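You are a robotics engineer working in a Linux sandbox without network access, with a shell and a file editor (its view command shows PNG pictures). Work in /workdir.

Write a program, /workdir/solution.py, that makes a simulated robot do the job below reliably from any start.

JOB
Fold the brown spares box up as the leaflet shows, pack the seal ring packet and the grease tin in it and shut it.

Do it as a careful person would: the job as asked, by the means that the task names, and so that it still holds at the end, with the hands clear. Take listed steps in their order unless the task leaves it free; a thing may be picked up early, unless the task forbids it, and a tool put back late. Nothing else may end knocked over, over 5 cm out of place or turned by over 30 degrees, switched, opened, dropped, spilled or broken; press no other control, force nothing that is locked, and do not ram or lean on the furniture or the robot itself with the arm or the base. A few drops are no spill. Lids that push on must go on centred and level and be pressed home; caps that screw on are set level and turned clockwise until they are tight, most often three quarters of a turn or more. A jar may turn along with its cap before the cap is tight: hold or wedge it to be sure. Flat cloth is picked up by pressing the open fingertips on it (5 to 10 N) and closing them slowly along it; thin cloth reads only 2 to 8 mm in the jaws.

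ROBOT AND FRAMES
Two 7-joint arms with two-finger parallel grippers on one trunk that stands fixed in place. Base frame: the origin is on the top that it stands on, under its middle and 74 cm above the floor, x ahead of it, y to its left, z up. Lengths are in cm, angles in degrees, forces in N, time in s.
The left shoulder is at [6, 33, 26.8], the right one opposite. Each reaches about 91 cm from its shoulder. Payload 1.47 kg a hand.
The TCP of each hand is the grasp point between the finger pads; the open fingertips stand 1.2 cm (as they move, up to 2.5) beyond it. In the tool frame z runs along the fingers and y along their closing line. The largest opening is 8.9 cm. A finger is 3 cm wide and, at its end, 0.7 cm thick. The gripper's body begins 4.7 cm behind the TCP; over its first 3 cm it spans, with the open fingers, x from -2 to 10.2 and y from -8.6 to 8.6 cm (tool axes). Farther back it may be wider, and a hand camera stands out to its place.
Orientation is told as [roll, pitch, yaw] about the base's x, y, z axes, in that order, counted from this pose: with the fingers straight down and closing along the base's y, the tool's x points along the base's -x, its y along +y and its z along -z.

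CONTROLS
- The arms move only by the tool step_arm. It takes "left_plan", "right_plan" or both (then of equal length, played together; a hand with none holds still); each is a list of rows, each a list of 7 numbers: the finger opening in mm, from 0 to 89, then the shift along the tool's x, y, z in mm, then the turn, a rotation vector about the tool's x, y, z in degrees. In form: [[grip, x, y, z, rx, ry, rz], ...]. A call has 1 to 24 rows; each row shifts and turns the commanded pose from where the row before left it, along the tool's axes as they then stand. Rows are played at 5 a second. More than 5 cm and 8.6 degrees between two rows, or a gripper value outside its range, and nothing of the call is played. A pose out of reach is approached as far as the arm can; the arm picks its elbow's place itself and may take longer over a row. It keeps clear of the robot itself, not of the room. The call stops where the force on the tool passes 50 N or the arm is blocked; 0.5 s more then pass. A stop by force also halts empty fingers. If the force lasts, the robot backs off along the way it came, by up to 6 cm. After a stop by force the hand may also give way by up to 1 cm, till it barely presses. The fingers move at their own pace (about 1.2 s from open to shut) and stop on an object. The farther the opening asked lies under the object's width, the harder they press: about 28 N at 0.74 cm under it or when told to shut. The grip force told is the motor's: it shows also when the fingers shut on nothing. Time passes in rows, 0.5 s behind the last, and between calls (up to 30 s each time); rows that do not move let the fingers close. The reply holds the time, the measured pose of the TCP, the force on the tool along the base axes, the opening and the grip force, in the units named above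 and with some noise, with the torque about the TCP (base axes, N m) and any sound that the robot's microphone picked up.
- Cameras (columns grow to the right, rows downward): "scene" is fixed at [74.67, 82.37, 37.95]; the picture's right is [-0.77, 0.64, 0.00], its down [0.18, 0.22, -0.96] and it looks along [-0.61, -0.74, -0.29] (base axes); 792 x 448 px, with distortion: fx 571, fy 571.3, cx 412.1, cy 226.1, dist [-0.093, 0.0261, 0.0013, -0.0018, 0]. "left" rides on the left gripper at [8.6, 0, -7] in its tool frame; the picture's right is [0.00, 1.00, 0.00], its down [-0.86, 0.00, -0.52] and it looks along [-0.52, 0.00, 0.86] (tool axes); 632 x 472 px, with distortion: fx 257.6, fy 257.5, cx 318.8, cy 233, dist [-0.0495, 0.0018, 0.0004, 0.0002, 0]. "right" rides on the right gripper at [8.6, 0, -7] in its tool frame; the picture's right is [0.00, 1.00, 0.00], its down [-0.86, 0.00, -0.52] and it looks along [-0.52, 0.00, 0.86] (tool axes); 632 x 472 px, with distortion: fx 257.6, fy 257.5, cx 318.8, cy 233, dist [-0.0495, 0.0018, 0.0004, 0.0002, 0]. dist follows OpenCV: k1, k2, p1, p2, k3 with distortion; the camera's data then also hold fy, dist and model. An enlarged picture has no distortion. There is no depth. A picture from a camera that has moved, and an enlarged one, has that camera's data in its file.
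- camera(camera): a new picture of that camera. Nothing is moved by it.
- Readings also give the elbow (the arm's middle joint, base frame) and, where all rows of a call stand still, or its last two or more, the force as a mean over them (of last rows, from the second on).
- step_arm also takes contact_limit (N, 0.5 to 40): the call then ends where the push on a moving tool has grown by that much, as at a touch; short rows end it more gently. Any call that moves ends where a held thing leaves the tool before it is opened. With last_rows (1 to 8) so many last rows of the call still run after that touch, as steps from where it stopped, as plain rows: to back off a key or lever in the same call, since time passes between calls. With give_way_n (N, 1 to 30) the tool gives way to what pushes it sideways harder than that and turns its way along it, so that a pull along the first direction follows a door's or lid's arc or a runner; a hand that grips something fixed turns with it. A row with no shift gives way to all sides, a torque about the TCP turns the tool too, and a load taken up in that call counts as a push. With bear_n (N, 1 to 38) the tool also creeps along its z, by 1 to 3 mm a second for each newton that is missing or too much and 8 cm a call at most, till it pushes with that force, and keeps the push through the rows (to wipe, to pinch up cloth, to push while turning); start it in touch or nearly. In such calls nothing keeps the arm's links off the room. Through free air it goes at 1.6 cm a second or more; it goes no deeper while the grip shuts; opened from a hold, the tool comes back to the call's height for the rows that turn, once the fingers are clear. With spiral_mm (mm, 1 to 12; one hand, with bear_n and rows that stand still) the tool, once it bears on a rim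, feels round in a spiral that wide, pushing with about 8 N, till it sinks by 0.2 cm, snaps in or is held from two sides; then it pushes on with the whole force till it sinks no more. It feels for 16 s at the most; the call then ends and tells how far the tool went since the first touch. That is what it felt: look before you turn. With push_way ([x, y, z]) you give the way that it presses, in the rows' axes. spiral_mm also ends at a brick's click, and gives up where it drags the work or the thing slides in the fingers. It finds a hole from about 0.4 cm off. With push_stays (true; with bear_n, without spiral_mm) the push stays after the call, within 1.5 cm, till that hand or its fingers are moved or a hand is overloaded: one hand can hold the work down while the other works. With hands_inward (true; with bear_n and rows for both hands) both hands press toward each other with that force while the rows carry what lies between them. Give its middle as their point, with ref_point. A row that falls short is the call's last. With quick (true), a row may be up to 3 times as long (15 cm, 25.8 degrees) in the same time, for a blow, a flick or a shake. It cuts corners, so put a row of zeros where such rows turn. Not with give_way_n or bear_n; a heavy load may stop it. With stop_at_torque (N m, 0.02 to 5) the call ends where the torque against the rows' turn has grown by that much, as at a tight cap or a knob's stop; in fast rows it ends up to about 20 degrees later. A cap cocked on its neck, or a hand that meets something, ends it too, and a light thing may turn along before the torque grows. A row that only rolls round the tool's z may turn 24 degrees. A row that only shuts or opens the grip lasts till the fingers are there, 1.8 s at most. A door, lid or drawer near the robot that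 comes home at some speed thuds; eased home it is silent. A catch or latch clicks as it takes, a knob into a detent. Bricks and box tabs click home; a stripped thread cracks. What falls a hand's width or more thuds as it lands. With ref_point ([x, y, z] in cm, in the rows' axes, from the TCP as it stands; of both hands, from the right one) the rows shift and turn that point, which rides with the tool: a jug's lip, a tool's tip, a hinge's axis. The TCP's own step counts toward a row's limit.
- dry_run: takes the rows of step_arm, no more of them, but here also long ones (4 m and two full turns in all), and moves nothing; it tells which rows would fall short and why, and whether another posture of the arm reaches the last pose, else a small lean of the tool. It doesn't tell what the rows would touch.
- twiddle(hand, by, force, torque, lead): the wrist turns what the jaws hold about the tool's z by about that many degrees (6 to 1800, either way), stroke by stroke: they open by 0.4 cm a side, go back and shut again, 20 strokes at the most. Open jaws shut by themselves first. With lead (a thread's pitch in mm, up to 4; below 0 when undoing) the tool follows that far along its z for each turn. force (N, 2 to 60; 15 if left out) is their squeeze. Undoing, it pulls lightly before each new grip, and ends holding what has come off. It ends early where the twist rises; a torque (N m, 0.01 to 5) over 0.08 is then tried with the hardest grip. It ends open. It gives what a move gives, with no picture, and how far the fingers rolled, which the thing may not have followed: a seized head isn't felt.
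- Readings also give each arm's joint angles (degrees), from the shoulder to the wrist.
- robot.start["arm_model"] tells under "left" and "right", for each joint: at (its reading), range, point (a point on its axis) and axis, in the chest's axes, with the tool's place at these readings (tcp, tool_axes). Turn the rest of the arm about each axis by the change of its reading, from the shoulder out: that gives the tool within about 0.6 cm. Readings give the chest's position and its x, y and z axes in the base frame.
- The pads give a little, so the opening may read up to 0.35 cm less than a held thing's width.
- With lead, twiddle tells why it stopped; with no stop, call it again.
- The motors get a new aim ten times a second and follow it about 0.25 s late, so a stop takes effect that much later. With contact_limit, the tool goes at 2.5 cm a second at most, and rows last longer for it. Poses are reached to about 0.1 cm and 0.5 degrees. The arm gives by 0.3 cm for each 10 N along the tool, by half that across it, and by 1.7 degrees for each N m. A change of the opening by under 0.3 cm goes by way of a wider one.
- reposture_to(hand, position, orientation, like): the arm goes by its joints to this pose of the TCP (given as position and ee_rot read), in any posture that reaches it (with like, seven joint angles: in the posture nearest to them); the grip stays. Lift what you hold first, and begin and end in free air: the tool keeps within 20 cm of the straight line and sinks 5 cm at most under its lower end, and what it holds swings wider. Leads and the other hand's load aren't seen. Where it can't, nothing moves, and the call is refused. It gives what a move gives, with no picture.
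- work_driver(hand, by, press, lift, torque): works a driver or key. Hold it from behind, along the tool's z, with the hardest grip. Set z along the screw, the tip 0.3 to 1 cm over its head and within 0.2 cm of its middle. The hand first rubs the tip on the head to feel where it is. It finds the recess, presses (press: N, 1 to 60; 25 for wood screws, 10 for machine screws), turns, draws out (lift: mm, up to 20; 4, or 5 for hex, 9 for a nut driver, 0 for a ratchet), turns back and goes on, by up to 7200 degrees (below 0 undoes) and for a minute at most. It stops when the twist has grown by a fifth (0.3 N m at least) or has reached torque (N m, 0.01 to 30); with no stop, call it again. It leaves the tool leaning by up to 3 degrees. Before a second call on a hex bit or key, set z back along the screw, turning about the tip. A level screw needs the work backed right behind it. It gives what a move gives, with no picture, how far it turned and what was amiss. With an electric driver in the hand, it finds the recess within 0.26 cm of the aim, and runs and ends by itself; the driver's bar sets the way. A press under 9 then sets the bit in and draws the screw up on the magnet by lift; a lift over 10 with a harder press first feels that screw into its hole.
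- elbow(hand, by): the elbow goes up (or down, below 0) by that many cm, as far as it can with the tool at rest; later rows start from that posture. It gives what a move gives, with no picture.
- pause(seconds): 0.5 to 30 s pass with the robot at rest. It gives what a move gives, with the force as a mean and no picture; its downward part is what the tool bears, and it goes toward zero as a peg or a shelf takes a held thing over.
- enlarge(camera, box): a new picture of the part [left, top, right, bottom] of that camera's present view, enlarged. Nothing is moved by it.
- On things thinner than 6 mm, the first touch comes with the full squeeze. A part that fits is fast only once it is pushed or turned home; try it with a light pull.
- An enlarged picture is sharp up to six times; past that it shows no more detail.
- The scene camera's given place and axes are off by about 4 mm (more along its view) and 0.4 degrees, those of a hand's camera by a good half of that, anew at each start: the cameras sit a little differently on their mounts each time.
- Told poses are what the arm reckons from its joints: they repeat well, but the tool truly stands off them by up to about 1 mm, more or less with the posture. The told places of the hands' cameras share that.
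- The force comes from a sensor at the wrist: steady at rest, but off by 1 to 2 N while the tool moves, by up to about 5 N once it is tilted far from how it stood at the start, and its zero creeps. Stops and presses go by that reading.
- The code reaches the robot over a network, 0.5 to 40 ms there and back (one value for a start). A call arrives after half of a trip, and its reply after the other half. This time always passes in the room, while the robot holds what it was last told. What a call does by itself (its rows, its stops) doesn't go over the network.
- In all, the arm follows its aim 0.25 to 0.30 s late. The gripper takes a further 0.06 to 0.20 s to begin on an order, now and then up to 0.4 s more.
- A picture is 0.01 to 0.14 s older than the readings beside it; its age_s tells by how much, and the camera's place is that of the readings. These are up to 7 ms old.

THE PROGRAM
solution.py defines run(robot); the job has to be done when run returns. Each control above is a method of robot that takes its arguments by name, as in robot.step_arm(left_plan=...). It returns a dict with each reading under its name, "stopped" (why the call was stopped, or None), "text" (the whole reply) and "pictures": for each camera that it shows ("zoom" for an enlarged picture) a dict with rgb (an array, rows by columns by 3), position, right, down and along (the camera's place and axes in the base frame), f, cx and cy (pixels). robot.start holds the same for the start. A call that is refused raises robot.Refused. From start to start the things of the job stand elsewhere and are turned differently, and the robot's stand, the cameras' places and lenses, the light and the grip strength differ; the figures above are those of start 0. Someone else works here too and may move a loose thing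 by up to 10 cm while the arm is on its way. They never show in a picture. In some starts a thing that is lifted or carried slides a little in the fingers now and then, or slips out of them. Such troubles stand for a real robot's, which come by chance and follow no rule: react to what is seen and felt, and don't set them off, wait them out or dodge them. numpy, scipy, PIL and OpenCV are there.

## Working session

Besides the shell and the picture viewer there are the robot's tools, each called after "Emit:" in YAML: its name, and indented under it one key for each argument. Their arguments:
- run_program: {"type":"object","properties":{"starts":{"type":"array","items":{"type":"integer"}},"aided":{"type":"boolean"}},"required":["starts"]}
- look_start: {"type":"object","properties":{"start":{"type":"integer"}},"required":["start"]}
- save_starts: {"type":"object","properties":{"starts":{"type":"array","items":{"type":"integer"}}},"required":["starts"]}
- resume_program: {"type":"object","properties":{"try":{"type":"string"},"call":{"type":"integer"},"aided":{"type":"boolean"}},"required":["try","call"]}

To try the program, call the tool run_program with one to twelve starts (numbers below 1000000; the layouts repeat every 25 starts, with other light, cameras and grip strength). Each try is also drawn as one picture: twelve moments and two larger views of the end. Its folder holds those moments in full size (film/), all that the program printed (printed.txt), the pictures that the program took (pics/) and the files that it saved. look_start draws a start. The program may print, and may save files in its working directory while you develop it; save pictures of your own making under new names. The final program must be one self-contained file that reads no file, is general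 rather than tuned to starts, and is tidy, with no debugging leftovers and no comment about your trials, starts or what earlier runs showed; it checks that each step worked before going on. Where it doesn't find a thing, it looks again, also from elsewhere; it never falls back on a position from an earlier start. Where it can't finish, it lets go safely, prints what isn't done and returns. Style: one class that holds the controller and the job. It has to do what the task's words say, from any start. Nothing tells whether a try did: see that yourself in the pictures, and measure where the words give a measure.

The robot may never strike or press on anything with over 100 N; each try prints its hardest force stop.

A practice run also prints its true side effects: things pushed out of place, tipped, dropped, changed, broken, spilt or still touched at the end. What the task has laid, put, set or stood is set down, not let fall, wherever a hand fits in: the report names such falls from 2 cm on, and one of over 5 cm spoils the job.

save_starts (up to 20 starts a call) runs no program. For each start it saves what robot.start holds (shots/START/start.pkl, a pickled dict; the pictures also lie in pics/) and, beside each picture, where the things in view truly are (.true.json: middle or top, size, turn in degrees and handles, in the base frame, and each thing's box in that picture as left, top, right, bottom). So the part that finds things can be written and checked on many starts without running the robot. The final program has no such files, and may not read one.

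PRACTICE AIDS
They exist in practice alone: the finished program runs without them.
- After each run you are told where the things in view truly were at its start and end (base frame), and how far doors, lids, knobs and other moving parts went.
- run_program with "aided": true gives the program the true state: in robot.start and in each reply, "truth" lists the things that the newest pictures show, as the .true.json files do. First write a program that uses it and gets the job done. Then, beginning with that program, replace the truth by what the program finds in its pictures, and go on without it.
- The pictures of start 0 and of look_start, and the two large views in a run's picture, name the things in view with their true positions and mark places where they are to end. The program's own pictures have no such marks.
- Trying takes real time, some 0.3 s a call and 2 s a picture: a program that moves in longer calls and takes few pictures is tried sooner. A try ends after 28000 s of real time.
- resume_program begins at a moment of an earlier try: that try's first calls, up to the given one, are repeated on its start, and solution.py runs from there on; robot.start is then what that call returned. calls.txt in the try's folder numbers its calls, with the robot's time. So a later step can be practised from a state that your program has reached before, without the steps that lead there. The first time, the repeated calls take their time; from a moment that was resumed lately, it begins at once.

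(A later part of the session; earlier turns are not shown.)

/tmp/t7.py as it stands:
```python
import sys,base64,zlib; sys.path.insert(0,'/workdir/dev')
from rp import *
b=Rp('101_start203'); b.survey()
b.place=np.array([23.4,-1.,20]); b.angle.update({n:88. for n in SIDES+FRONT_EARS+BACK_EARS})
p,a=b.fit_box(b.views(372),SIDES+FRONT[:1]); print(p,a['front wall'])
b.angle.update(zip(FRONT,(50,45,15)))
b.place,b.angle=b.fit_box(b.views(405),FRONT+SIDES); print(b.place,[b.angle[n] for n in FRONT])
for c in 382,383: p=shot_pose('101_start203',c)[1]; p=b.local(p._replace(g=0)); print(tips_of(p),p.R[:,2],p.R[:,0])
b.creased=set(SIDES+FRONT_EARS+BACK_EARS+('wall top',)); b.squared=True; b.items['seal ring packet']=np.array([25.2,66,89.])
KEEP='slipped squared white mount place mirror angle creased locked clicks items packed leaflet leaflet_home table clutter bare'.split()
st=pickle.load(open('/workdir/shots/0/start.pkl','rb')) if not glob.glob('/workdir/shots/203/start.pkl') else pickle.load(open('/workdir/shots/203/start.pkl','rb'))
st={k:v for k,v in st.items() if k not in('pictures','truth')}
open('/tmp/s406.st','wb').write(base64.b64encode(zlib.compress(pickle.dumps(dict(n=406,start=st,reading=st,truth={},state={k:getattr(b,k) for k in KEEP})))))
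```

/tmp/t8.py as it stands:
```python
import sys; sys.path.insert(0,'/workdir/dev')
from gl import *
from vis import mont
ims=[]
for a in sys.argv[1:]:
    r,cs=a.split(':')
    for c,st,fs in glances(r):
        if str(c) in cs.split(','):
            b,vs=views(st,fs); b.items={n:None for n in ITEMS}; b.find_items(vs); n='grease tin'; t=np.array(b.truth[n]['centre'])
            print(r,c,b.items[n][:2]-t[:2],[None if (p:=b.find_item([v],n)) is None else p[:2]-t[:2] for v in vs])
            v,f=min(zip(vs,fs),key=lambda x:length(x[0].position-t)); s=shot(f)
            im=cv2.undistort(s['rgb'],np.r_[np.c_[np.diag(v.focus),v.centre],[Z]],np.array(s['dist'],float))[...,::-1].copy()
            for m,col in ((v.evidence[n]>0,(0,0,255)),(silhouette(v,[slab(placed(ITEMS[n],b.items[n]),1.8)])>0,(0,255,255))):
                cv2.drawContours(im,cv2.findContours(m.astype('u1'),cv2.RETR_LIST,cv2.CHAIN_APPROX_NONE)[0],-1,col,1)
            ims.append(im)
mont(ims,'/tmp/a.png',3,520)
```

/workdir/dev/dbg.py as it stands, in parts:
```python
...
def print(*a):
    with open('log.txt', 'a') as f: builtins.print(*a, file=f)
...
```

```bash
cd /workdir && cut -c1-110 runs/103_start203/log.txt | head -110
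```

```text
ROLL THE FRONT WALL OVER
  room 2.8 [('r', ((0, 15),)), ('l', None)]
     . 418 l[0.8 0.9 4.9]  [ 0.1 -0.1 -0.2]
     . 419 l[-0.   3.1 14.5]  [ 0.1 -0.1 -0.2]
     . 420 l[-2.3  1.5 15.2]  [ 0.1 -0.1 -0.2]
     . 421 l[ 0.4  1.6 14.9]  [ 0.1 -0.1 -0.2]
     . 422 l[ 0.4  1.8 14.9] r[-0.2  0.2  0. ] g88.8  [ 0.1 -0.1 -0.2]
     . 423 l[ 0.4  1.6 15. ] r[-0.1 -2.8  0.4] g88.8 FW=88 fFE=90 [ 0.1 -0.1 -0.2]
     . 424 l[ 0.1  2.9 15.5] r[-0.4 -2.3  0.3] g65.3  [ 0.1  0.  -0. ]
     . 425 l[ 0.3  2.8 15.4] r[-1.8 -4.2  5. ] g62.0 FW=82 WT=63 IW=12 [ 0.1  0.  -0. ]
     . 426 l[ 0.2  3.  15.5] r[ 0.8 -0.5  2.5] g60.1 WT=72 IW=19 [ 0.1  0.  -0. ]
     . 427 l[ 0.2  2.9 15.3] r[-0.3  2.   7.5] g57.1 WT=64 IW=46 [ 0.1  0.  -0. ]
     . 428 l[ 0.5  0.2 14.8] r[1.5 2.6 5. ] g52.8 WT=41 IW=80 [ 0.1 -0.2 -0.2]
     . 429 l[ 0.   0.  14.8] r[ 0.3 -2.6 -0.2] g37.3 FW=89 WT=58 IW=86 nFE=90 [ 0.1 -0.2 -0.2]
   STOP 430 step_arm stopped in row 1 (right hand): the held thing left the tool; the commanded pose is now th
     . 431 l[-1.1  0.5 18.5] r[-0.3 -2.2  0.1] WT=63 IW=82 [-0.  -0.1 -0.2]
     . 432 l[-1.1  0.6 18.5] r[-1.1  1.  -0.1] g35.3 WT=66 IW=86 fS=87 [-0.  -0.1 -0.2]
     . 432 l[-1.1  0.6 18.5] r[-1.1  1.  -0.1] g35.3  [-0.  -0.1 -0.2]
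     . 433 l[-0.9  0.7 18.5] r[-0.5 -3.4 -0.7] g21.5 IW=98 [-0.  -0.1 -0.2]
     . 434 l[-0.8  1.  18.8] r[ 0.6 -4.5 -0.7] g9.2 WT=70 IW=110 [-0.  -0.1 -0.2]
     . 435 l[-0.8  0.9 18.7] r[ 1.  -4.8 -0.8] g9.2  [-0.  -0.1 -0.2]
     . 436 l[-0.7  0.9 18.6] r[ 0.7 -5.  -0.8] g9.2  [-0.  -0.1 -0.2]
  #444 t718 [22.9 -1.1 20.6] err [0.  0.1 0.2] FW=88/90 WT=90/70 IW=90/109 fS=90/88 fFE=90/90 fBE=88/95 nS=87/
LOCK THE FRONT WALL
  room 2.8 [('l', None), ('r', None)]
     . 455 l[-0.3  0.3  0.5] g9.2  [-0.   0.1 -0.2]
     . 456 l[-0.1  0.1  0.3] g9.2  [-0.   0.1 -0.2]
     . 458 l[-0.2  0.2  0.6] g34.3  [-0.   0.1 -0.7]
     . 459 l[-0.4  0.3  0.1] g34.3  [-0.   0.1 -0.7]
     . 460 l[-0.3  0.4  0.2]  [-0.   0.1 -0.7]
     . 461 l[-0.2  0.4  0.4]  [-0.   0.1 -0.7]
     . 462 l[0.1 0.3 6.4]  [-0.   0.1 -0.7]
     . 463 l[0.  2.  9.6] WT=72 IW=106 [-0.   0.1 -0.7]
     . 464 l[-0.5  1.9 12.8] WT=76 IW=103 [-0.   0.1 -0.7]
     . 465 l[-0.4  1.8 12.9]  [-0.   0.1 -0.7]
     . 466 l[-0.4  2.  13.6]  [-0.   0.1 -0.7]
     . 467 l[-0.5  2.4 15.3] BW=-2 [-0.   0.1 -0.7]
     . 468 l[-0.5  0.3  0.2] WT=78 IW=101 BW=-0 [-0.   0.2 -0.7]
     . 469 l[-0.2  0.2  0.4]  [-0.   0.2 -0.7]
     . 470 l[0.1 1.9 5.9]  [-0.   0.2 -0.7]
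     . 471 l[0.3 2.6 9.4] BW=-2 [-0.   0.2 -0.7]
     . 472 l[-0.3  2.6 12.5]  [-0.   0.2 -0.7]
     . 473 l[-0.2  3.1 14.1] BW=-4 [-0.   0.1 -0.7]
     . 474 l[0.1 0.2 0.2] BW=-0 [-0.1  0.2 -0.7]
  #480 t761 [22.8 -0.9 20. ] err [ 0.1 -0.1  0.1] WT=90/80 IW=90/100
LOCK THE FRONT WALL
  room 2.8 [('r', None), ('l', None)]
     . 490 r[-0.3 -0.1  0.6] g9.2  [-0.1  0.2 -0.1]
     . 491 r[0.7 0.2 0.5] g9.2  [-0.1  0.2 -0.1]
     . 493 r[0.1 0.2 0. ] g34.3 WT=77 IW=102 [ 0.   0.2 -0.1]
     . 494 r[ 0.2  0.2 -0.1] g34.3  [ 0.   0.2 -0.1]
     . 495 r[ 0.1  0.3 -0.1]  [ 0.   0.2 -0.1]
     . 496 r[-0.   0.2  0.2]  [ 0.   0.2 -0.1]
     . 497 r[-1.6 -0.5  8.6]  [ 0.   0.2 -0.1]
    heard: click, click
     . 498 r[-3.  -0.7 14.3] WT=81 IW=99 [ 0.   0.2 -0.1]
     . 499 r[ 0.1 -0.   0. ]  [ 0.   0.2 -0.1]
  #506 t797 [22.8 -0.7 19.9] err [-0.1  0.1 -0. ] 
END t797 real 133 cpu 9
```

```bash
cd /workdir && sed -e 's/b.views(405)/b.views(481)/; s/zip(FRONT,(50,45,15))/zip(FRONT,(90,90,90))/; s/+(.wall top.,))/)/; s/s406/s482/; s/n=406/n=482/' /tmp/t7.py > /tmp/t8.py && python3 /tmp/t8.py | sed -n 2p && bash dev/mk "fold the back wall up" /tmp/s482.st
```

```text
[22.4  0.2 20.1] [np.float64(49.5), np.float64(62.5), np.float64(90.0)]
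```

Emit:
resume_program:
  try: "101_start203"
  call: 482
  aided: true

```text
start 203: the program ran to its end; ended at 1044 s after 177 calls; force stops 0; side effects: none; picture: runs/104_start203/film.png
truly, at the start (base frame, cm): brown spares box middle [17.4, 13.3, 0.2], turned -10.0 degrees; seal ring packet middle [20.2, -15.1, 0.9], turned -133.0 degrees; brown spares box inside top [17.4, 13.5, 0.3], turned -10.0 degrees; grease tin middle [8.2, -23.6, 0.9], turned 26.0 degrees; brown spares box right side middle [29.0, 11.2, 0.2], turned to 0.0 degrees (shut 90.0, open 0.0); brown spares box right front ear middle [26.8, -0.8, 0.2], turned to -0.0 degrees (shut 90.0, open 0.0); brown spares box right back ear middle [31.2, 23.3, 0.2], turned to 0.0 degrees (shut 90.0, open 0.0); brown spares box front wall middle [15.2, 1.2, 0.2], turned to -0.0 degrees (shut 90.0, open 0.0); brown spares box wall top middle [14.6, -1.7, 0.2], turned to -0.0 degrees (shut 90.0, open 0.0); brown spares box inner wall middle [14.1, -4.6, 0.2], turned to -0.0 degrees (shut 90.0, open 0.0); brown spares box back wall middle [19.6, 25.5, 0.2], turned to -0.0 degrees (shut 90.0, open 0.0); brown spares box right lid wing middle [32.4, 35.5, 0.2], turned to 0.0 degrees (shut 90.0, open 0.0)
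truly, at the end (base frame, cm): brown spares box middle [24.0, -1.6, 0.2], turned 11.0 degrees; seal ring packet middle [25.2, 66.0, 0.9], turned -91.0 degrees; brown spares box inside top [23.9, -1.4, 0.3], turned 11.0 degrees; grease tin middle [8.2, -23.6, 0.9], turned 26.0 degrees; brown spares box inner wall middle [26.6, -14.8, 5.3], turned to 64.8 degrees (shut 90.0, open 0.0); brown spares box right front ear middle [32.2, -9.7, 3.0], turned to 85.6 degrees (shut 90.0, open 0.0); brown spares box right side middle [33.2, 0.2, 2.8], turned to 85.1 degrees (shut 90.0, open 0.0); brown spares box wall top middle [26.8, -15.9, 2.8], turned to 29.4 degrees (shut 90.0, open 0.0); brown spares box left front ear middle [19.5, -12.1, 3.0], turned to 87.8 degrees (shut 90.0, open 0.0); brown spares box front wall middle [26.3, -13.4, 1.4], turned to 26.8 degrees (shut 90.0, open 0.0); brown spares box left back ear middle [15.9, 6.1, 3.0], turned to 92.6 degrees (shut 90.0, open 0.0); brown spares box lid middle [19.2, 22.0, 0.2], turned to 0.0 degrees (shut 90.0, open 0.0); brown spares box left lid wing middle [8.6, 20.3, 0.2], turned to 0.3 degrees (shut 90.0, open 0.0); brown spares box right back ear middle [28.5, 8.6, 3.1], turned to 94.7 degrees (shut 90.0, open 0.0); brown spares box back wall middle [21.5, 10.5, 0.2], turned to -0.1 degrees (shut 90.0, open 0.0); brown spares box left side middle [14.8, -3.4, 2.8], turned to 85.7 degrees (shut 90.0, open 0.0)
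truly, parts that move: brown spares box right side turns from 90 (shut) to 0 (open) degrees: 0 at the start, 0 to 91.4 on the way, 85.1 at the end; brown spares box right front ear turns from 90 (shut) to 0 (open) degrees: -0 at the start, -0 to 110.8 on the way, 85.6 at the end; brown spares box right back ear turns from 90 (shut) to 0 (open) degrees: 0 at the start, 0 to 95.1 on the way, 94.7 at the end; brown spares box front wall turns from 90 (shut) to 0 (open) degrees: -0 at the start, -0 to 90 on the way, 26.8 at the end; brown spares box wall top turns from 90 (shut) to 0 (open) degrees: -0 at the start, -0 to 71.4 on the way, 29.4 at the end; brown spares box inner wall turns from 90 (shut) to 0 (open) degrees: -0 at the start, -0 to 110.1 on the way, 64.8 at the end; brown spares box back wall turns from 90 (shut) to 0 (open) degrees: -0 at the start, -2.4 to 7 on the way, -0.1 at the end; brown spares box right lid wing turns from 90 (shut) to 0 (open) degrees: 0 at the start, 0 to 0.3 on the way, 0.3 at the end
```

```bash
cd /workdir; cut -c1-110 $(ls -d runs/*start203 | tail -1)/log.txt | head -90
```

```text
ROLL THE FRONT WALL OVER
  room 0.8 ->  [24.5  0.   0. ] 2.8 6s
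MOVE THE BOX
  room 2.8 [('r', None), ('l', None)]
     . 491 r[-0.4 -0.1  0.2] g36.0  [0.1 0.1 0.3]
     . 492 r[-0.3  0.1  0.1] g2.6 fS=90 [ 0.2  0.1 -0.2]
     . 493 r[-0.3  0.4  0.1] g2.6  [  2.3  -0.1 -20.1]
     . 494 r[-0.2  0.4  0.3] g37.0 fS=85 [  2.3  -0.1 -20.1]
  #504 t806 [24.7 -0.1  0.1] err [-0.  -0.1  0.1] FW=50/49 WT=62/44 IW=90/65 fS=85/85 fFE=88/86 fBE=88/95 nS=8
  room 2.0 [('r', (5, 0, 15)), ('l', None)]
     . 515 l[ 0.1 -0.   0.1] g31.7  [ 0.   0.1 -0.1]
     . 516 l[0.  0.2 0. ] g2.6 fS=90 [-0.1  0.  -0.1]
     . 517 r[ 0.2 -0.2  1.6] FW=64 WT=46 fFE=88 nFE=92 [-0.1  0.1 -0.1]
     . 518 r[-3.  -1.6 11.9] WT=51 IW=68 nS=90 [-0.1  0.1 -0.1]
     . 519 r[-5.  -2.9 18.1] WT=53 IW=66 [-0.1  0.1 -0.1]
     . 521 r[ 1.5 -0.   2.5] FW=60 WT=47 IW=72 [-0.1  0.1 -0.1]
     . 522 l[ 0.1 -0.  -0.1] r[ 0.7 -0.   3.1] g37.0  [-0.1  0.1 -0.1]
     . 523 l[-0.  -0.3 -0.2] r[0.2 0.4 2.9]  [-0.1  0.1 -0.1]
     . 524 l[-0.2 -0.5  5.1] r[0.2 0.4 2.9]  [-0.1  0.1 -0.1]
     . 525 l[-1.5  0.6 12. ] r[0.1 0.4 3. ]  [-0.1  0.1 -0.1]
     . 526 l[-2.2  1.1 16.1] r[0.2 0.3 2.8]  [-0.1  0.1 -0.1]
     . 527 l[-1.5 -0.4 15.7] r[0.1 0.3 2.9]  [-0.1  0.1 -0.1]
     . 528 l[-1.3 -0.3 15.6] r[0.  0.4 1. ] g60.1 FW=15 WT=38 IW=60 fS=85 fFE=86 nFE=88 [-0.1  0.1 -0.1]
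     . 529 l[-1.3 -0.2 15.9] r[ 0.5 -0.   1.8] g55.1 FW=3 WT=44 IW=72 [-0.1  0.1 -0.1]
     . 530 l[-1.3 -0.4 15.8] r[-0.1 -0.2  1.7] g47.2 WT=47 IW=77 [-0.1  0.1 -0.1]
     . 531 l[-1.2 -0.3 15.8] r[ 0.2 -0.3  0.4] g39.3 FW=18 WT=44 IW=65 [-0.1  0.1 -0.1]
     . 532 l[-1.3 -0.5 15.8] r[ 0.3 -0.   0.3] g34.6  [-0.1  0.1 -0.1]
     . 533 l[-1.2 -0.2 15.7] r[0.2 0.3 0.9] g34.6 FW=10 [-0.1  0.1 -0.1]
     . 534 l[-1.3 -0.3 15.7] r[0.  0.3 0.4] g19.5 FW=13 [-0.1  0.1 -0.1]
     . 535 l[-1.2 -0.2 15.6] r[ 0.2 -0.   0.6] FW=17 [-0.1  0.1 -0.1]
     . 536 l[-1.2 -0.3 15.6] r[-0.  -0.1  0.5]  [-0.1  0.1 -0.1]
     . 537 l[-1.2 -0.3 15.7] r[0.  0.1 0.3]  [-0.1  0.1 -0.1]
Trying to roll the front wall over: the front wall is not doubled up.
  #545 t874 [24.6 -0.2  0.4] err [ 0.  -0.2  0.4] FW=20/18 WT=90/42 IW=15/65
ROLL THE FRONT WALL OVER
  room 0.9 ->  [24.5 -3.  12. ] 2.8 3s
MOVE THE BOX
  room 2.8 [('r', None), ('l', None)]
     . 554 r[ 0.1 -0.3  0. ] g34.3  [-0.   0.2 -0.4]
     . 555 r[-0.1 -0.1  0.1] g2.6 fS=90 [0.1 0.1 0.2]
     . 556 r[ 0.1  0.2 -0.1] g2.6  [-0.  -2.6 11.7]
     . 557 r[ 0.5 -0.   0.1] g34.6 fS=85 [-0.  -2.7 11.7]
  #563 t901 [24.7 -2.9 12.2] err [0.1 0.1 0.2] 
  room 2.8 [('r', ((0, 15),)), ('l', None)]
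     . 572 l[ 0.4 -0.7  1.3]  [-0.1 -0.1 -0.2]
     . 573 l[0.1 2.2 9.7]  [-0.1 -0.1 -0.2]
     . 574 l[ 0.   3.4 13.1]  [-0.1 -0.1 -0.2]
     . 575 l[ 0.   2.5 15.8]  [-0.1 -0.1 -0.2]
     . 576 l[ 0.2  2.5 15.8]  [-0.1 -0.1 -0.2]
     . 577 l[-1.  -1.5 12.1]  [-0.1 -0.1 -0.2]
     . 578 l[-0.9 -1.3 12.1] r[-0.6  0.   0.1] g88.8  [-0.1 -0.1 -0.2]
     . 579 l[-0.4 -0.4 12.3] r[-0.1 -2.  -0.5] g88.8 FW=46 BW=-4 L=4 B=10 [-0.1  0.  -0.2]
     . 580 l[-0.4  0.1 13. ] r[-0.4 -0.1 -0.7] g64.0 FW=32 BW=-6 [-0.1  0.1 -0.2]
     . 581 l[-0.3  0.1 12.8] r[-0.3 -0.5 -0.7] g54.1 FW=42 [-0.1  0.  -0.2]
     . 582 l[-0.2  0.  12.8] r[-0.2 -3.2 -0.2] g50.5 FW=49 WT=39 IW=77 B=13 [-0.1  0.  -0.2]
     . 583 l[-0.3  0.1 12.7] r[-1.  -4.7 -0.7] g50.2 FW=64 WT=29 IW=87 BW=-4 fFE=102 nFE=100 [-0.1  0.  -0.2]
     . 584 l[-0.3  0.1 12.8] r[-0.7 -1.1 -1.1] g50.5 fS=88 B=10 [-0.1  0.  -0.2]
     . 585 l[ 0.1  0.9 13.1] r[ 0.8 -8.3  0.1] g50.5 FW=67 BW=-0 L=1 fFE=106 nS=89 nFE=104 B=7 [-0.1  0.1 -0.2
     . 586 l[-0.1  0.8 13.1] r[-1.1 -3.2 -0.8] g50.5 FW=70 fS=90 fFE=111 nFE=109 B=4 [-0.1  0.1 -0.2]
     . 587 l[-0.4  0.2 12.8] r[-0.6  1.  -0.9] g50.5 WT=32 fFE=109 nFE=106 [-0.1  0.  -0.2]
     . 588 l[-1.  -1.7 11.9] r[ 0.7  6.4 -1.2] g50.8 FW=65 WT=34 fFE=103 nS=91 nFE=101 [-0.1 -0.1 -0.2]
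     . 589 l[-0.8 -2.  11.8] r[ 0.6  5.8 -1.2] g50.8 fFE=100 nFE=99 [-0.1 -0.1 -0.2]
     . 590 l[-0.9 -1.8 11.9] r[-0.6 -3.1 -0.7] g55.1 FW=61 WT=41 IW=68 fS=85 fFE=86 nFE=88 [-0.1 -0.1 -0.2]
     . 591 l[-0.1 -0.2 12.8] r[-0.3 -6.  -0.7] g53.1 FW=66 WT=20 IW=84 [-0.1  0.  -0.2]
     . 592 l[-0.2 -0.1 12.7] r[-0.3 -1.9 -1.1] g58.1 FW=58 WT=41 IW=71 [-0.1  0.  -0.2]
     . 593 l[ 0.1  0.9 13.1] r[-0.2 -5.6 -0.9] g52.5 FW=64 WT=18 IW=86 [-0.1  0.  -0.2]
     . 594 l[ 0.1  0.8 12.9] r[-0.7 -1.9 -0.8] g57.1 FW=56 WT=41 IW=72 [-0.1  0.  -0.2]
     . 595 l[ 0.9  1.8 13. ] r[-1.  -5.3 -0.9] g52.1 FW=64 WT=17 IW=87 [-0.3  0.1 -0.7]
     . 596 l[ 0.8  1.8 12.9] r[-0.9 -2.6 -1.1] g56.4 FW=55 WT=40 IW=72 [-0.3  0.1 -0.7]
     . 597 l[ 0.9  2.1 13.3] r[ 0.  -5.  -0.7] g51.2 FW=65 WT=11 IW=91 B=1 [-0.3  0.1 -0.7]
     . 598 l[ 1.   2.  13.2] r[-0.7 -1.9 -1.2] g55.4 FW=57 WT=35 IW=74 [-0.3  0.1 -0.7]
     . 599 l[ 0.9  2.1 13.3] r[-1.3 -4.8 -0.6] g50.5 FW=65 WT=6 IW=95 [-0.3  0.1 -0.7]
     . 600 l[ 0.9  2.2 13.3] r[-0.7 -1.9 -1.4] g55.1 FW=58 WT=32 IW=76 [-0.3  0.1 -0.7]
     . 601 l[ 0.7  2.2 13.3] r[-0.6 -4.5 -1. ] g50.5 FW=66 WT=7 IW=91 [-0.3  0.1 -0.7]
     . 602 l[ 0.9  2.1 13.3] r[-0.1 -1.9 -1.1] g54.5 FW=60 WT=32 IW=69 [-0.3  0.1 -0.7]
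     . 603 l[ 0.7  2.1 13.2] r[-1.9 -7.   4.9] g50.5 FW=66 WT=14 IW=80 [-0.3  0.1 -0.7]
     . 604 l[ 0.7  2.  13.2] r[-0.6 -1.9 -1.2] g54.1 FW=58 WT=30 IW=69 [-0.3  0.1 -0.7]
     . 605 l[ 0.8  2.2 13.1] r[-2.6 -6.8  4.7] g48.8 FW=65 WT=14 IW=77 [-0.3  0.1 -0.7]
     . 606 l[ 0.8  2.1 13.2] r[ 0.2 -2.  -0.8] g53.1 FW=58 WT=30 IW=68 [-0.3  0.1 -0.7]
     . 607 l[ 0.8  2.1 13.1] r[-0.9 -7.5  5.6] g48.8 FW=65 WT=15 IW=78 [-0.3  0.1 -0.7]
Trying to roll the front wall over: the front wall is not doubled up.
  #614 t969 [24.2 -1.8 12. ] err [-0.  -0.1 -0.1] FW=16/30 WT=75/30 IW=29/65
ROLL THE FRONT WALL OVER
  room 0.7 [('r', (5, 0, 0)), ('l', None)]
     . 625 l[ 0.2  0.2 -0.1] g32.3  [0.  0.1 0.1]
     . 626 l[-0.1  0.   0.1] g2.6 fS=90 [-0.2  0.2 -0.5]
     . 627 r[ 0.5 -0.5  1.4] FW=63 WT=39 IW=74 fFE=88 [-0.2  0.2 -0.5]
     . 628 r[-2.  -1.8 13. ] WT=41 IW=77 nS=89 [-0.2  0.2 -0.5]
     . 629 r[-5.7 -1.2 18.9]  [-0.2  0.2 -0.5]
     . 631 r[ 3.2 -0.6  6.2] FW=53 IW=81 nFE=93 [-0.2  0.2 -0.5]
```

```bash
cd /workdir && diff -r src /tmp/src101; ls /tmp/final101.py && wc -l /tmp/final101.py && cat dev/mk
```

```text
diff -r src/f_fold.py /tmp/src101/f_fold.py
166d165
<         self.creased.discard('wall top')  # should it spring back once more, its crease has to be set anew
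/tmp/final101.py
1678 /tmp/final101.py
#!/bin/bash
# dev/mk [until-label | max attempts] [state-file] [extra.py]   |   dev/mk final
cd /workdir; cat src/*.py > solution.py
if [ "$1" != final ]; then echo "UNTIL='$1'; STATE='$( [ -n "$2" ] && cat $2)'" >> solution.py; cat dev/dbg.py $3 >> solution.py; fi
python3 -m py_compile solution.py
```

```bash
cd /workdir && ls -dt runs/* | head -20 && grep -n "def catch_front" -A75 /tmp/src101/f_fold.py
```

```text
runs/104_start203
runs/103_start203
runs/101_start224
runs/101_start218
runs/101_start205
runs/101_start217
runs/101_start209
runs/101_start213
runs/101_start214
runs/101_start265
runs/101_start221
runs/101_start219
runs/101_start233
runs/101_start203
runs/100_start211
runs/099_start211
runs/098_start188
runs/097_start200
runs/096_start211
runs/096_start207
161:    def catch_front(self):
162-        """Takes a front wall that has sprung back half rolled between the open fingers, and rolls it on."""
163-        stages = (5.7, 1.4, 89, 45), (.1, 4, 89, 45), (.1, 4, 64, 45), (.1, 4.1, 54, 30), (.1, 4.1, 47, 15), (-.5, .7, 0)
164-        styles = [partial(astride_front, style) for style in product((0, 180), (0, 15, -15))]
165-        part, holder = yield [[Way(jaws, [jaws(*stage) for stage in stages]) for jaws in styles], self.holders(20, *FRONT)]
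166-        self.press(holder.hand, holder.path[0], 15)
167-        self.move({part.hand: part.path[:1]}, .6)
168-        self.tuck_front(part.hand, part.style, *stages[1:-1], (.3, 3.8, 42))
169-
170-    def tuck_front(self, hand, jaws, *first):
171-        """Bends the inner wall down with the inner finger, while the outer one keeps the front wall up."""
172-        self.clicks = 0
173-        for stage in *first, (.5, 3.2, 39), (.1, 2, 35), (.5, .7, 35), (0, .7, 20), (-.5, .7, 0):
174-            self.move({hand: [jaws(*stage)]}, .4)
175-            if self.force(hand)[2] > 20:
176-                raise RuntimeError('an ear is in the way')
177-        self.double_up(hand)
178-
179-    def double_up(self, hand):
180-        """Pinches the rolled wall flat. Its tabs drag on the base, so that may take several goes."""
181-        for _ in range(9):
182-            if self.grip(hand, 0) < 11:
183-                break
184-            self.grip(hand, self.measured(hand).g + 4)
185-        if not 5 < self.grip(hand, 0) < 15:
186-            raise RuntimeError('the front wall is not doubled up')
187-        self.wait(2)
188-        self.angle.update(dict.fromkeys(SIDES + FRONT + FRONT_EARS, 90))
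189-
190-    def lock_front(self):
191-        """Presses on the doubled wall till both its tabs have clicked into the base."""
192-        ways = [Way(None, [tool(np.array([0, -9.2, z]), yaw, opening=34) for z in (1, 7)]
193-                    + [tool(np.array([u, -9.2, 6.5]), yaw) for u in (0, -4, 4)]) for yaw in (0, 180)]
194-        part, _ = yield [ways, self.idle()]
195-        hand, (astride, above, *tops) = part.hand, part.path
196-        self.double_up(hand)
197-        self.grip(hand, astride.g)
198-        self.move({hand: [above]}, 2)
199-        self.grip(hand, 0)
200-        for top in filter(self.over_table, tops):
201-            self.move({hand: [top, shifted(top, Z * -.6)]}, .5)
202-            self.nudge({hand: -Z}, 15, 30, 1.2)
203-            self.move({hand: [top]}, .5)
204-            if self.clicks >= 2:
205-                break
206-        self.locked = self.clicks > 0
207-
208-    def swing(self, hand, poses, newtons):
209-        """Swings the tray or the lid round the back crease, by friction: the fingers keep pushing toward the crease."""
210-        depth, path = 0, []
211-        for pose in poses:
212-            inward = (BACK_CREASE - pose.p) * (0, 1, 1)
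213-            inward /= length(inward)
214-            self.move({hand: [shifted(pose, inward * depth)]}, 1)
215-            depth += self.nudge({hand: inward}, newtons, 30, .6 if path else 2)
216-            path.append(self.here(hand))
217-            if depth > 2.8:
218-                raise RuntimeError('the card does not follow')
219-        return path
220-
221-    def raise_back(self):
222-        """Folds the back wall square to the base, by holding it down and tipping the tray up against it and back."""
223-        def pose(style, a, depth=0):
224-            corner = BACK_CREASE + turn(X, -a) @ (0, depth - 19.45, 3.2)
225-            return tool(corner + Z * max(0, 3 * sin(a - 75)), style[1], (style[0], -15), leading=Y)
226-
227-        first = self.angle['base'] + self.angle['back wall']
228-        ways = [Way(style, [pose(style, first, -1.2), pose(style, 45), pose(style, 90), pose(style, 30)])
229-                for style in product((0, 12, 25), (-90, 90))]
230-        holders = [Way(None, [standing(tool(np.array([0, 12.4, CARD]), yaw, (lean, 26)))])
231-                   for lean in (0, 10) for yaw in (90, 45, 135, 0)]
232-        part, holder = yield [ways, holders]
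233-        self.press(holder.hand, holder.path[0], 16)
234-        self.creased -= set(BACK_EARS)  # if they stand in the way, they are folded again
235-        path = self.swing(part.hand, [pose(part.style, a) for a in np.linspace(first, 90, 13)], 5)
236-        self.creased |= {'back wall', *BACK_EARS}
```

```bash
cd /workdir && cp /tmp/final101.py solution.py && rm -r src && cp -r /tmp/src101 src && bash dev/mk final && cmp solution.py /tmp/final101.py && sed -n 75,160p src/f_fold.py; cat /tmp/t8.py
```

```text
        if self.move({hand: path[:-2] + between(path[-3], path[-2], 3) + between(path[-2], path[-1], 3)}, 1, **options):
            raise RuntimeError('the card jams')
        self.wait(seconds)
        self.move({hand: path[:-9:-1]})
        self.angle[name] = SET_SHARE * angle
        self.creased.add(name)

    def fold_ear(self, name, angle):
        """Sweeps an ear round its upright crease into the box."""
        (s, e), wall = np.sign(PANELS[name].outline[0]), self.angle[PANELS[name].parent]
        up, out = np.array([(s * cos(wall), 0, sin(wall)), (s * sin(wall), 0, -cos(wall))])

        def pose(style, a):
            lean, follow, yaw = style
            along, behind = e * cos(a) * Y - sin(a) * out, e * sin(a) * Y + cos(a) * out
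            lever = np.interp(a, (40, 80), (5.3, 4.3))  # pushed nearer to its crease at first, the ear tips the side over
            on_ear = tool((s * 9.15, e * 9.3, .15) + 3.2 * up + lever * along, yaw + follow * s * e * a, lean)
            beside = shifted(on_ear, 1.9 * on_ear.R[:, 2] + behind * (abs(behind @ on_ear.R) @ (1.5, .9, 1.9)))
            return shifted(beside, Z * max(0, standing(tool(Z * .7, yaw, lean)).p[2] - beside.p[2]))

        sweep = np.linspace(self.angle[name] - np.clip(self.angle[name], 0, 17) - 30, angle, 13)
        styles = product(((0, 0), (12 + 4 * s, 0), (8 + 4 * s, 12 * e)), (0, .5), range(0, 360, 45))
        part, holder = yield [[Way(style, [pose(style, a) for a in sweep[::3]]) for style in styles], self.holders(0, name)]
        self.press(holder.hand, holder.path[0], 13)
        self.crease(name, angle, part.hand, [pose(part.style, a) for a in sweep], 3, contact_limit=5)

    def square_sides(self):
        """Holds each side upright for a while, since folding the ears has made them sag."""
        grasps = [self.pinches([name], (0, 3, -3, 6, -6), (0, 10, -10)) for name in SIDES]
        for part in (yield [[Way(None, [astride] * 2) for astride, _ in poses] for poses in grasps]):
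            self.pinch(part)
            self.wait(4)
            self.grip(part.hand, part.path[0].g)
        self.angle.update(dict.fromkeys(SIDES, 86))
        self.squared = True

    def raise_end(self, name, width, part, holder):
        """Turns up an end of the blank: one hand lifts the box a little, and lowers it as the other pushes on the edge."""
        self.pinch(holder)
        grasp = self.here(holder.hand)
        self.move({holder.hand: [shifted(grasp, 2 * Z)], part.hand: part.path[:1]}, 1)
        self.move({part.hand: [pusher(name, part.style[0], width, .15)]}, .4)
        if self.nudge({part.hand: -PANELS[name].out}, 5.5, 9, 1.6) > 1.5:
            raise RuntimeError('the edge of the card was not felt')
        arc = [pusher(name, part.style[0], width * cos(a) - np.interp(a, (30, 90), (.6, 0)),
                      width * sin(a) + np.interp(a, (0, 25), (.2, -1.4))) for a in range(5, 91, 5)]
        self.move({part.hand: arc, holder.hand: [shifted(grasp, z * Z) for z in np.linspace(1.6, 0, 5)]})

    def roll_front(self):
        """Raises the front wall, rolls it over the ears and pinches the inner wall down against it."""
        def over(style):
            arc = [(a, np.interp(a, (120, 150), (2.3, 1.9)), 1) for a in range(90, 171, 10)] + [(163, 2.5, 1), (180, 4.3, 0)]
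            return [pusher('front wall', (style[0] * aside, *style[1:]), r * cos(a), RIM + r * sin(a))
                    for a, r, aside in arc]

        if 'wall top' in self.creased:
            return (yield from self.catch_front())
        ways = []
        for lean, along, yaw, spun in product((0, 15), (5, -5), (0, 180), (0, 180)):
            style, jaws = (along, yaw, lean), partial(astride_front, (spun, lean))
            path = [pusher('front wall', style, 12.2, .15), *over(style)[-2:],
                    jaws(-4, 5.6, 0), jaws(2, 5.6, 60), jaws(-.5, .7, 0)]
            ways.append(Way((style, jaws), path, 2 * np.sign(along)))
        grasps = [Way(None, [*poses, tool(np.array([0, 18, CARD]), heading(poses[0].R[:, 0]))], 2 * np.sign(poses[0].p[0]))
                  for poses in self.pinches(SIDES, (4, 6, 2), (0, 15))]
        part, holder = yield [ways, [grasp for grasp in grasps if self.over_table(grasp.path[-1])]]
        hand, (style, jaws), (beside, _, on_lid) = part.hand, part.style, holder.path
        if self.angle['front wall'] < 15:
            self.raise_end('front wall', 11.2, part, holder)
            path = over(style)[:-2]
        else:
            self.pinch(holder)
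            edge = (4, 2.5), (.15, 4.1), (.1, 5.9), (-.6, 6.1), (-1.9, 5.9)
            path = [pusher('front wall', (0, *style[1:]), r, z) for r, z in edge]
        self.angle.update(zip(FRONT, (50, 45, 15)))
        self.move({hand: path}, 1)
        self.nudge({hand: -Z}, 25, 30, 1)
        self.wait(3)
        self.creased.add('wall top')
        self.move({hand: over(style)[-2:]}, 1)
        self.grip(holder.hand, beside.g)
        self.move({holder.hand: [beside, shifted(beside, 6 * Z), shifted(on_lid, 7 * Z), shifted(on_lid, Z)]}, 2)
        self.press(holder.hand, on_lid, 15)
        self.move({hand: [jaws(opening / 10 - 4, 5.6, opening) for opening in range(0, 61, 6)]})
        self.tuck_front(hand, jaws, (1.7, 4.2, 55), (1.1, 3.7, 47))

import sys,base64,zlib; sys.path.insert(0,'/workdir/dev')
from rp import *
b=Rp('101_start203'); b.survey()
b.place=np.array([23.4,-1.,20]); b.angle.update({n:88. for n in SIDES+FRONT_EARS+BACK_EARS})
p,a=b.fit_box(b.views(372),SIDES+FRONT[:1]); print(p,a['front wall'])
b.angle.update(zip(FRONT,(90,90,90)))
b.place,b.angle=b.fit_box(b.views(481),FRONT+SIDES); print(b.place,[b.angle[n] for n in FRONT])
for c in 382,383: p=shot_pose('101_start203',c)[1]; p=b.local(p._replace(g=0)); print(tips_of(p),p.R[:,2],p.R[:,0])
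b.creased=set(SIDES+FRONT_EARS+BACK_EARS); b.squared=True; b.items['seal ring packet']=np.array([25.2,66,89.])
KEEP='slipped squared white mount place mirror angle creased locked clicks items packed leaflet leaflet_home table clutter bare'.split()
st=pickle.load(open('/workdir/shots/0/start.pkl','rb')) if not glob.glob('/workdir/shots/203/start.pkl') else pickle.load(open('/workdir/shots/203/start.pkl','rb'))
st={k:v for k,v in st.items() if k not in('pictures','truth')}
open('/tmp/s482.st','wb').write(base64.b64encode(zlib.compress(pickle.dumps(dict(n=482,start=st,reading=st,truth={},state={k:getattr(b,k) for k in KEEP})))))
```

```bash
cd /workdir && cat runs/101_start203/printed.txt | head -60; ls runs/101_start203 runs/101_start265; cat src/h_job.py
```

```text
Trying to roll the front wall over: an arm fell short.
Stopped: could not roll the front wall over. Not done: roll the front wall over; lock the front wall; fold the back wall up; raise the wings; fold the far wing; fold the near wing; fold the flap; pack the seal ring packet; pack the grease tin; shut the lid
runs/101_start203:
calls.txt
film
film.png
pics
printed.txt
solution.py

runs/101_start265:
calls.txt
film
film.png
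pics
printed.txt
solution.py
    # ---- The job ----

    def folded(self, names, angle):
        return all(self.angle[name] > angle for name in names)

    def is_shut(self):
        return self.angle['back wall'] + self.angle['lid'] > 175

    def lies_open(self):
        """Whether the lid lies flat enough for what is still to be done to its wings."""
        return self.creased >= set(WINGS) or sum(map(self.angle.get, SPINE)) < (20 if self.folded(WINGS, 33) else 5)

    def stowed(self, name):
        return name in self.packed - self.slipped

    def stands(self, name, angle):
        """Whether a panel's crease is set. A side whose ears are in can't be bent any farther."""
        return name in self.creased and self.angle[name] > angle or any(PANELS[ear].parent == name for ear in self.creased)

    def steps(self):
        """The leaflet's steps, with the packing before the last one."""
        def raising(label, names):
            return Step(f'raise the {label}', partial(self.folded, names, 33), partial(self.raise_pair, names), names)

        def setting(name, action, angle, least, *also):
            return Step(f'fold the {name}', partial(self.stands, name, least), partial(action, name, angle), (name, *also))

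        return [
            Step('set the leaflet back', lambda: length(self.setback()) < 3, lambda: self.shift_leaflet(self.setback())),
            raising('sides', SIDES),
            *(setting(name, self.overfold, 150, 68) for name in SIDES),
            *(setting(name, self.fold_ear, 153, 76, PANELS[name].parent) for name in FRONT_EARS),
            *(setting(name, self.fold_ear, 165, 80, PANELS[name].parent) for name in BACK_EARS),
            Step('square the sides', lambda: self.squared, self.square_sides, SIDES),
            Step('roll the front wall over', partial(self.folded, FRONT[:1], 70), self.roll_front, FRONT + SIDES),
            Step('lock the front wall', lambda: self.locked, self.lock_front, FRONT[:1]),
            Step('fold the back wall up', lambda: 'back wall' in self.creased, self.raise_back, SEESAW),
            Step('lay the lid open', self.lies_open, self.lay_open, SEESAW),
            raising('wings', WINGS),
            *(setting(name, self.overfold, 161, 75) for name in WINGS),
            setting('flap', self.fold_flap, 129, 45),
            *(Step(f'pack the {name}', partial(self.stowed, name),
                   partial(self.carry, name, partial(self.free_spots, name)), item=name) for name in ITEMS),
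            Step('shut the lid', self.is_shut, self.shut, ('lid',)),
            Step('make way for the leaflet', lambda: length(self.out_of_the_way() - self.place) < 1.5, self.make_way),
            Step('put the leaflet back',
                 lambda: self.leaflet_home is None or length((self.leaflet_home - self.leaflet)[:2]) < 2.5,
                 lambda: self.shift_leaflet(self.leaflet_home - self.leaflet))]

    def prepare(self, action):
        """Plans an action. Returns the room for it, the action as it waits for its parts, its roles and the parts."""
        roles = next(action)
        room, parts = self.plan(roles)
        return room, action, roles, parts

    def attempt(self, step, may_move):
        """Gets ready for a step, makes sure that nothing has been moved meanwhile, and carries it out."""
        for tolerance in .05, .05, .12, .2, .4, .6:
            if step.item:
                self.search(step.item)
            if step.done():
                return
            self.map_room([step.item])
            room, action, roles, parts = self.prepare(step.action())
            if step.item and self.cramped(step.item, room):
                drawing = self.prepare(self.draw_out(step.item))
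                if drawing[0] > min(room, 0):
                    room, action, roles, parts = drawing
            if may_move and not self.well_placed(self.place, step.creases):
                room = -9
            if may_move and room < ENOUGH and self.angle['back wall'] < 45:
                may_move, place = False, self.better_place(step, room)
                if place is not None:
                    self.move_box(place)
                    continue
            parts = self.engage(roles, parts)
            if self.undisturbed(step, tolerance) and self.descend(parts, step) and self.undisturbed(step, tolerance):
                with suppress(StopIteration):
                    action.send(parts)
                return
            self.retreat()
        raise RuntimeError('things are not where they were seen')

    def work(self, steps, most):
        """Attempts the first step that the pictures don't show as done, till none is left."""
        tries = Counter()
        while step := next((step for step in steps if not step.done()), None):
            if tries[step.label] == most + 3 * bool(step.item):  # an item may have to be drawn out first
                raise RuntimeError(f'could not {step.label}')
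            if not tries[step.label]:
                self.tried = []
            tries[step.label] += 1
            try:
                self.attempt(step, step.creases and tries[step.label] <= 2)
            except (RuntimeError, self.robot.Refused) as trouble:
                print(f'Trying to {step.label}: {trouble}.')
            self.inspect(step.creases)

    def run(self):
        steps = self.steps()
        try:
            self.retreat()
            self.survey()
            self.work(steps, 6)
            print('The box is folded, packed and shut.')
        except (RuntimeError, self.robot.Refused) as trouble:
            self.retreat()
            print(f'Stopped: {trouble}. Not done:', '; '.join(step.label for step in steps if not step.done()))


def run(robot):
    BoxPacker(robot).run()
```

```bash
cd /workdir && ls runs/101_start265/film && python3 -c "
from PIL import Image, ImageDraw
import glob
order=[213,217,219,221,203,205,209,214,218,224,233,265]
W,H=480,300
sheet=Image.new('RGB',(W*4,H*3))
for i,s in enumerate(order):
    fs=sorted(glob.glob(f'runs/101_start{s}/film/*'))
    im=Image.open(fs[-1]).convert('RGB')
    if i==0: print(fs[-3:],im.size)
    im=im.resize((W,H)); ImageDraw.Draw(im).text((5,5),str(s),fill=(255,0,0))
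    sheet.paste(im,(i%4*W,i//4*H))
sheet.save('/tmp/ends101.png')
"; sed -n 365,500p runs/101_start203/calls.txt | cut -c1-110 | awk 'NR<=45'
```

```text
00_0s.png
01_35s.png
02_65s.png
03_138s.png
04_227s.png
05_314s.png
06_413s.png
07_572s.png
08_786s.png
09_1026s.png
10_1143s.png
11_1310s.png
['runs/101_start213/film/09_969s.png', 'runs/101_start213/film/10_1198s.png', 'runs/101_start213/film/11_1351s.png'] (640, 400)
365 606.9 s step_arm
366 608.2 s step_arm
367 609.5 s step_arm
368 611.1 s step_arm
369 612.8 s step_arm
370 614.4 s reposture_to
371 616.5 s reposture_to
372 616.6 s camera
373 616.6 s camera
374 619.9 s step_arm
375 622.1 s reposture_to
376 622.8 s reposture_to
377 625.4 s reposture_to
378 627.6 s reposture_to
379 627.6 s camera
380 627.7 s camera
381 631.3 s step_arm
382 631.3 s camera
383 631.4 s camera
384 632.9 s step_arm
385 634.2 s step_arm
386 635.1 s step_arm
387 636.3 s step_arm
388 637.0 s step_arm
389 641.1 s step_arm
390 643.7 s step_arm
391 644.6 s step_arm
392 645.5 s step_arm
393 646.3 s step_arm
394 647.0 s step_arm
395 650.5 s pause
396 652.6 s step_arm
397 654.4 s step_arm
398 655.8 s step_arm
399 656.5 s step_arm
400 658.5 s step_arm
401 660.6 s reposture_to
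402 661.3 s reposture_to
403 664.2 s reposture_to
404 666.5 s reposture_to
405 666.5 s camera
406 666.6 s camera
407 670.2 s step_arm
408 673.6 s reposture_to
409 675.4 s reposture_to
```

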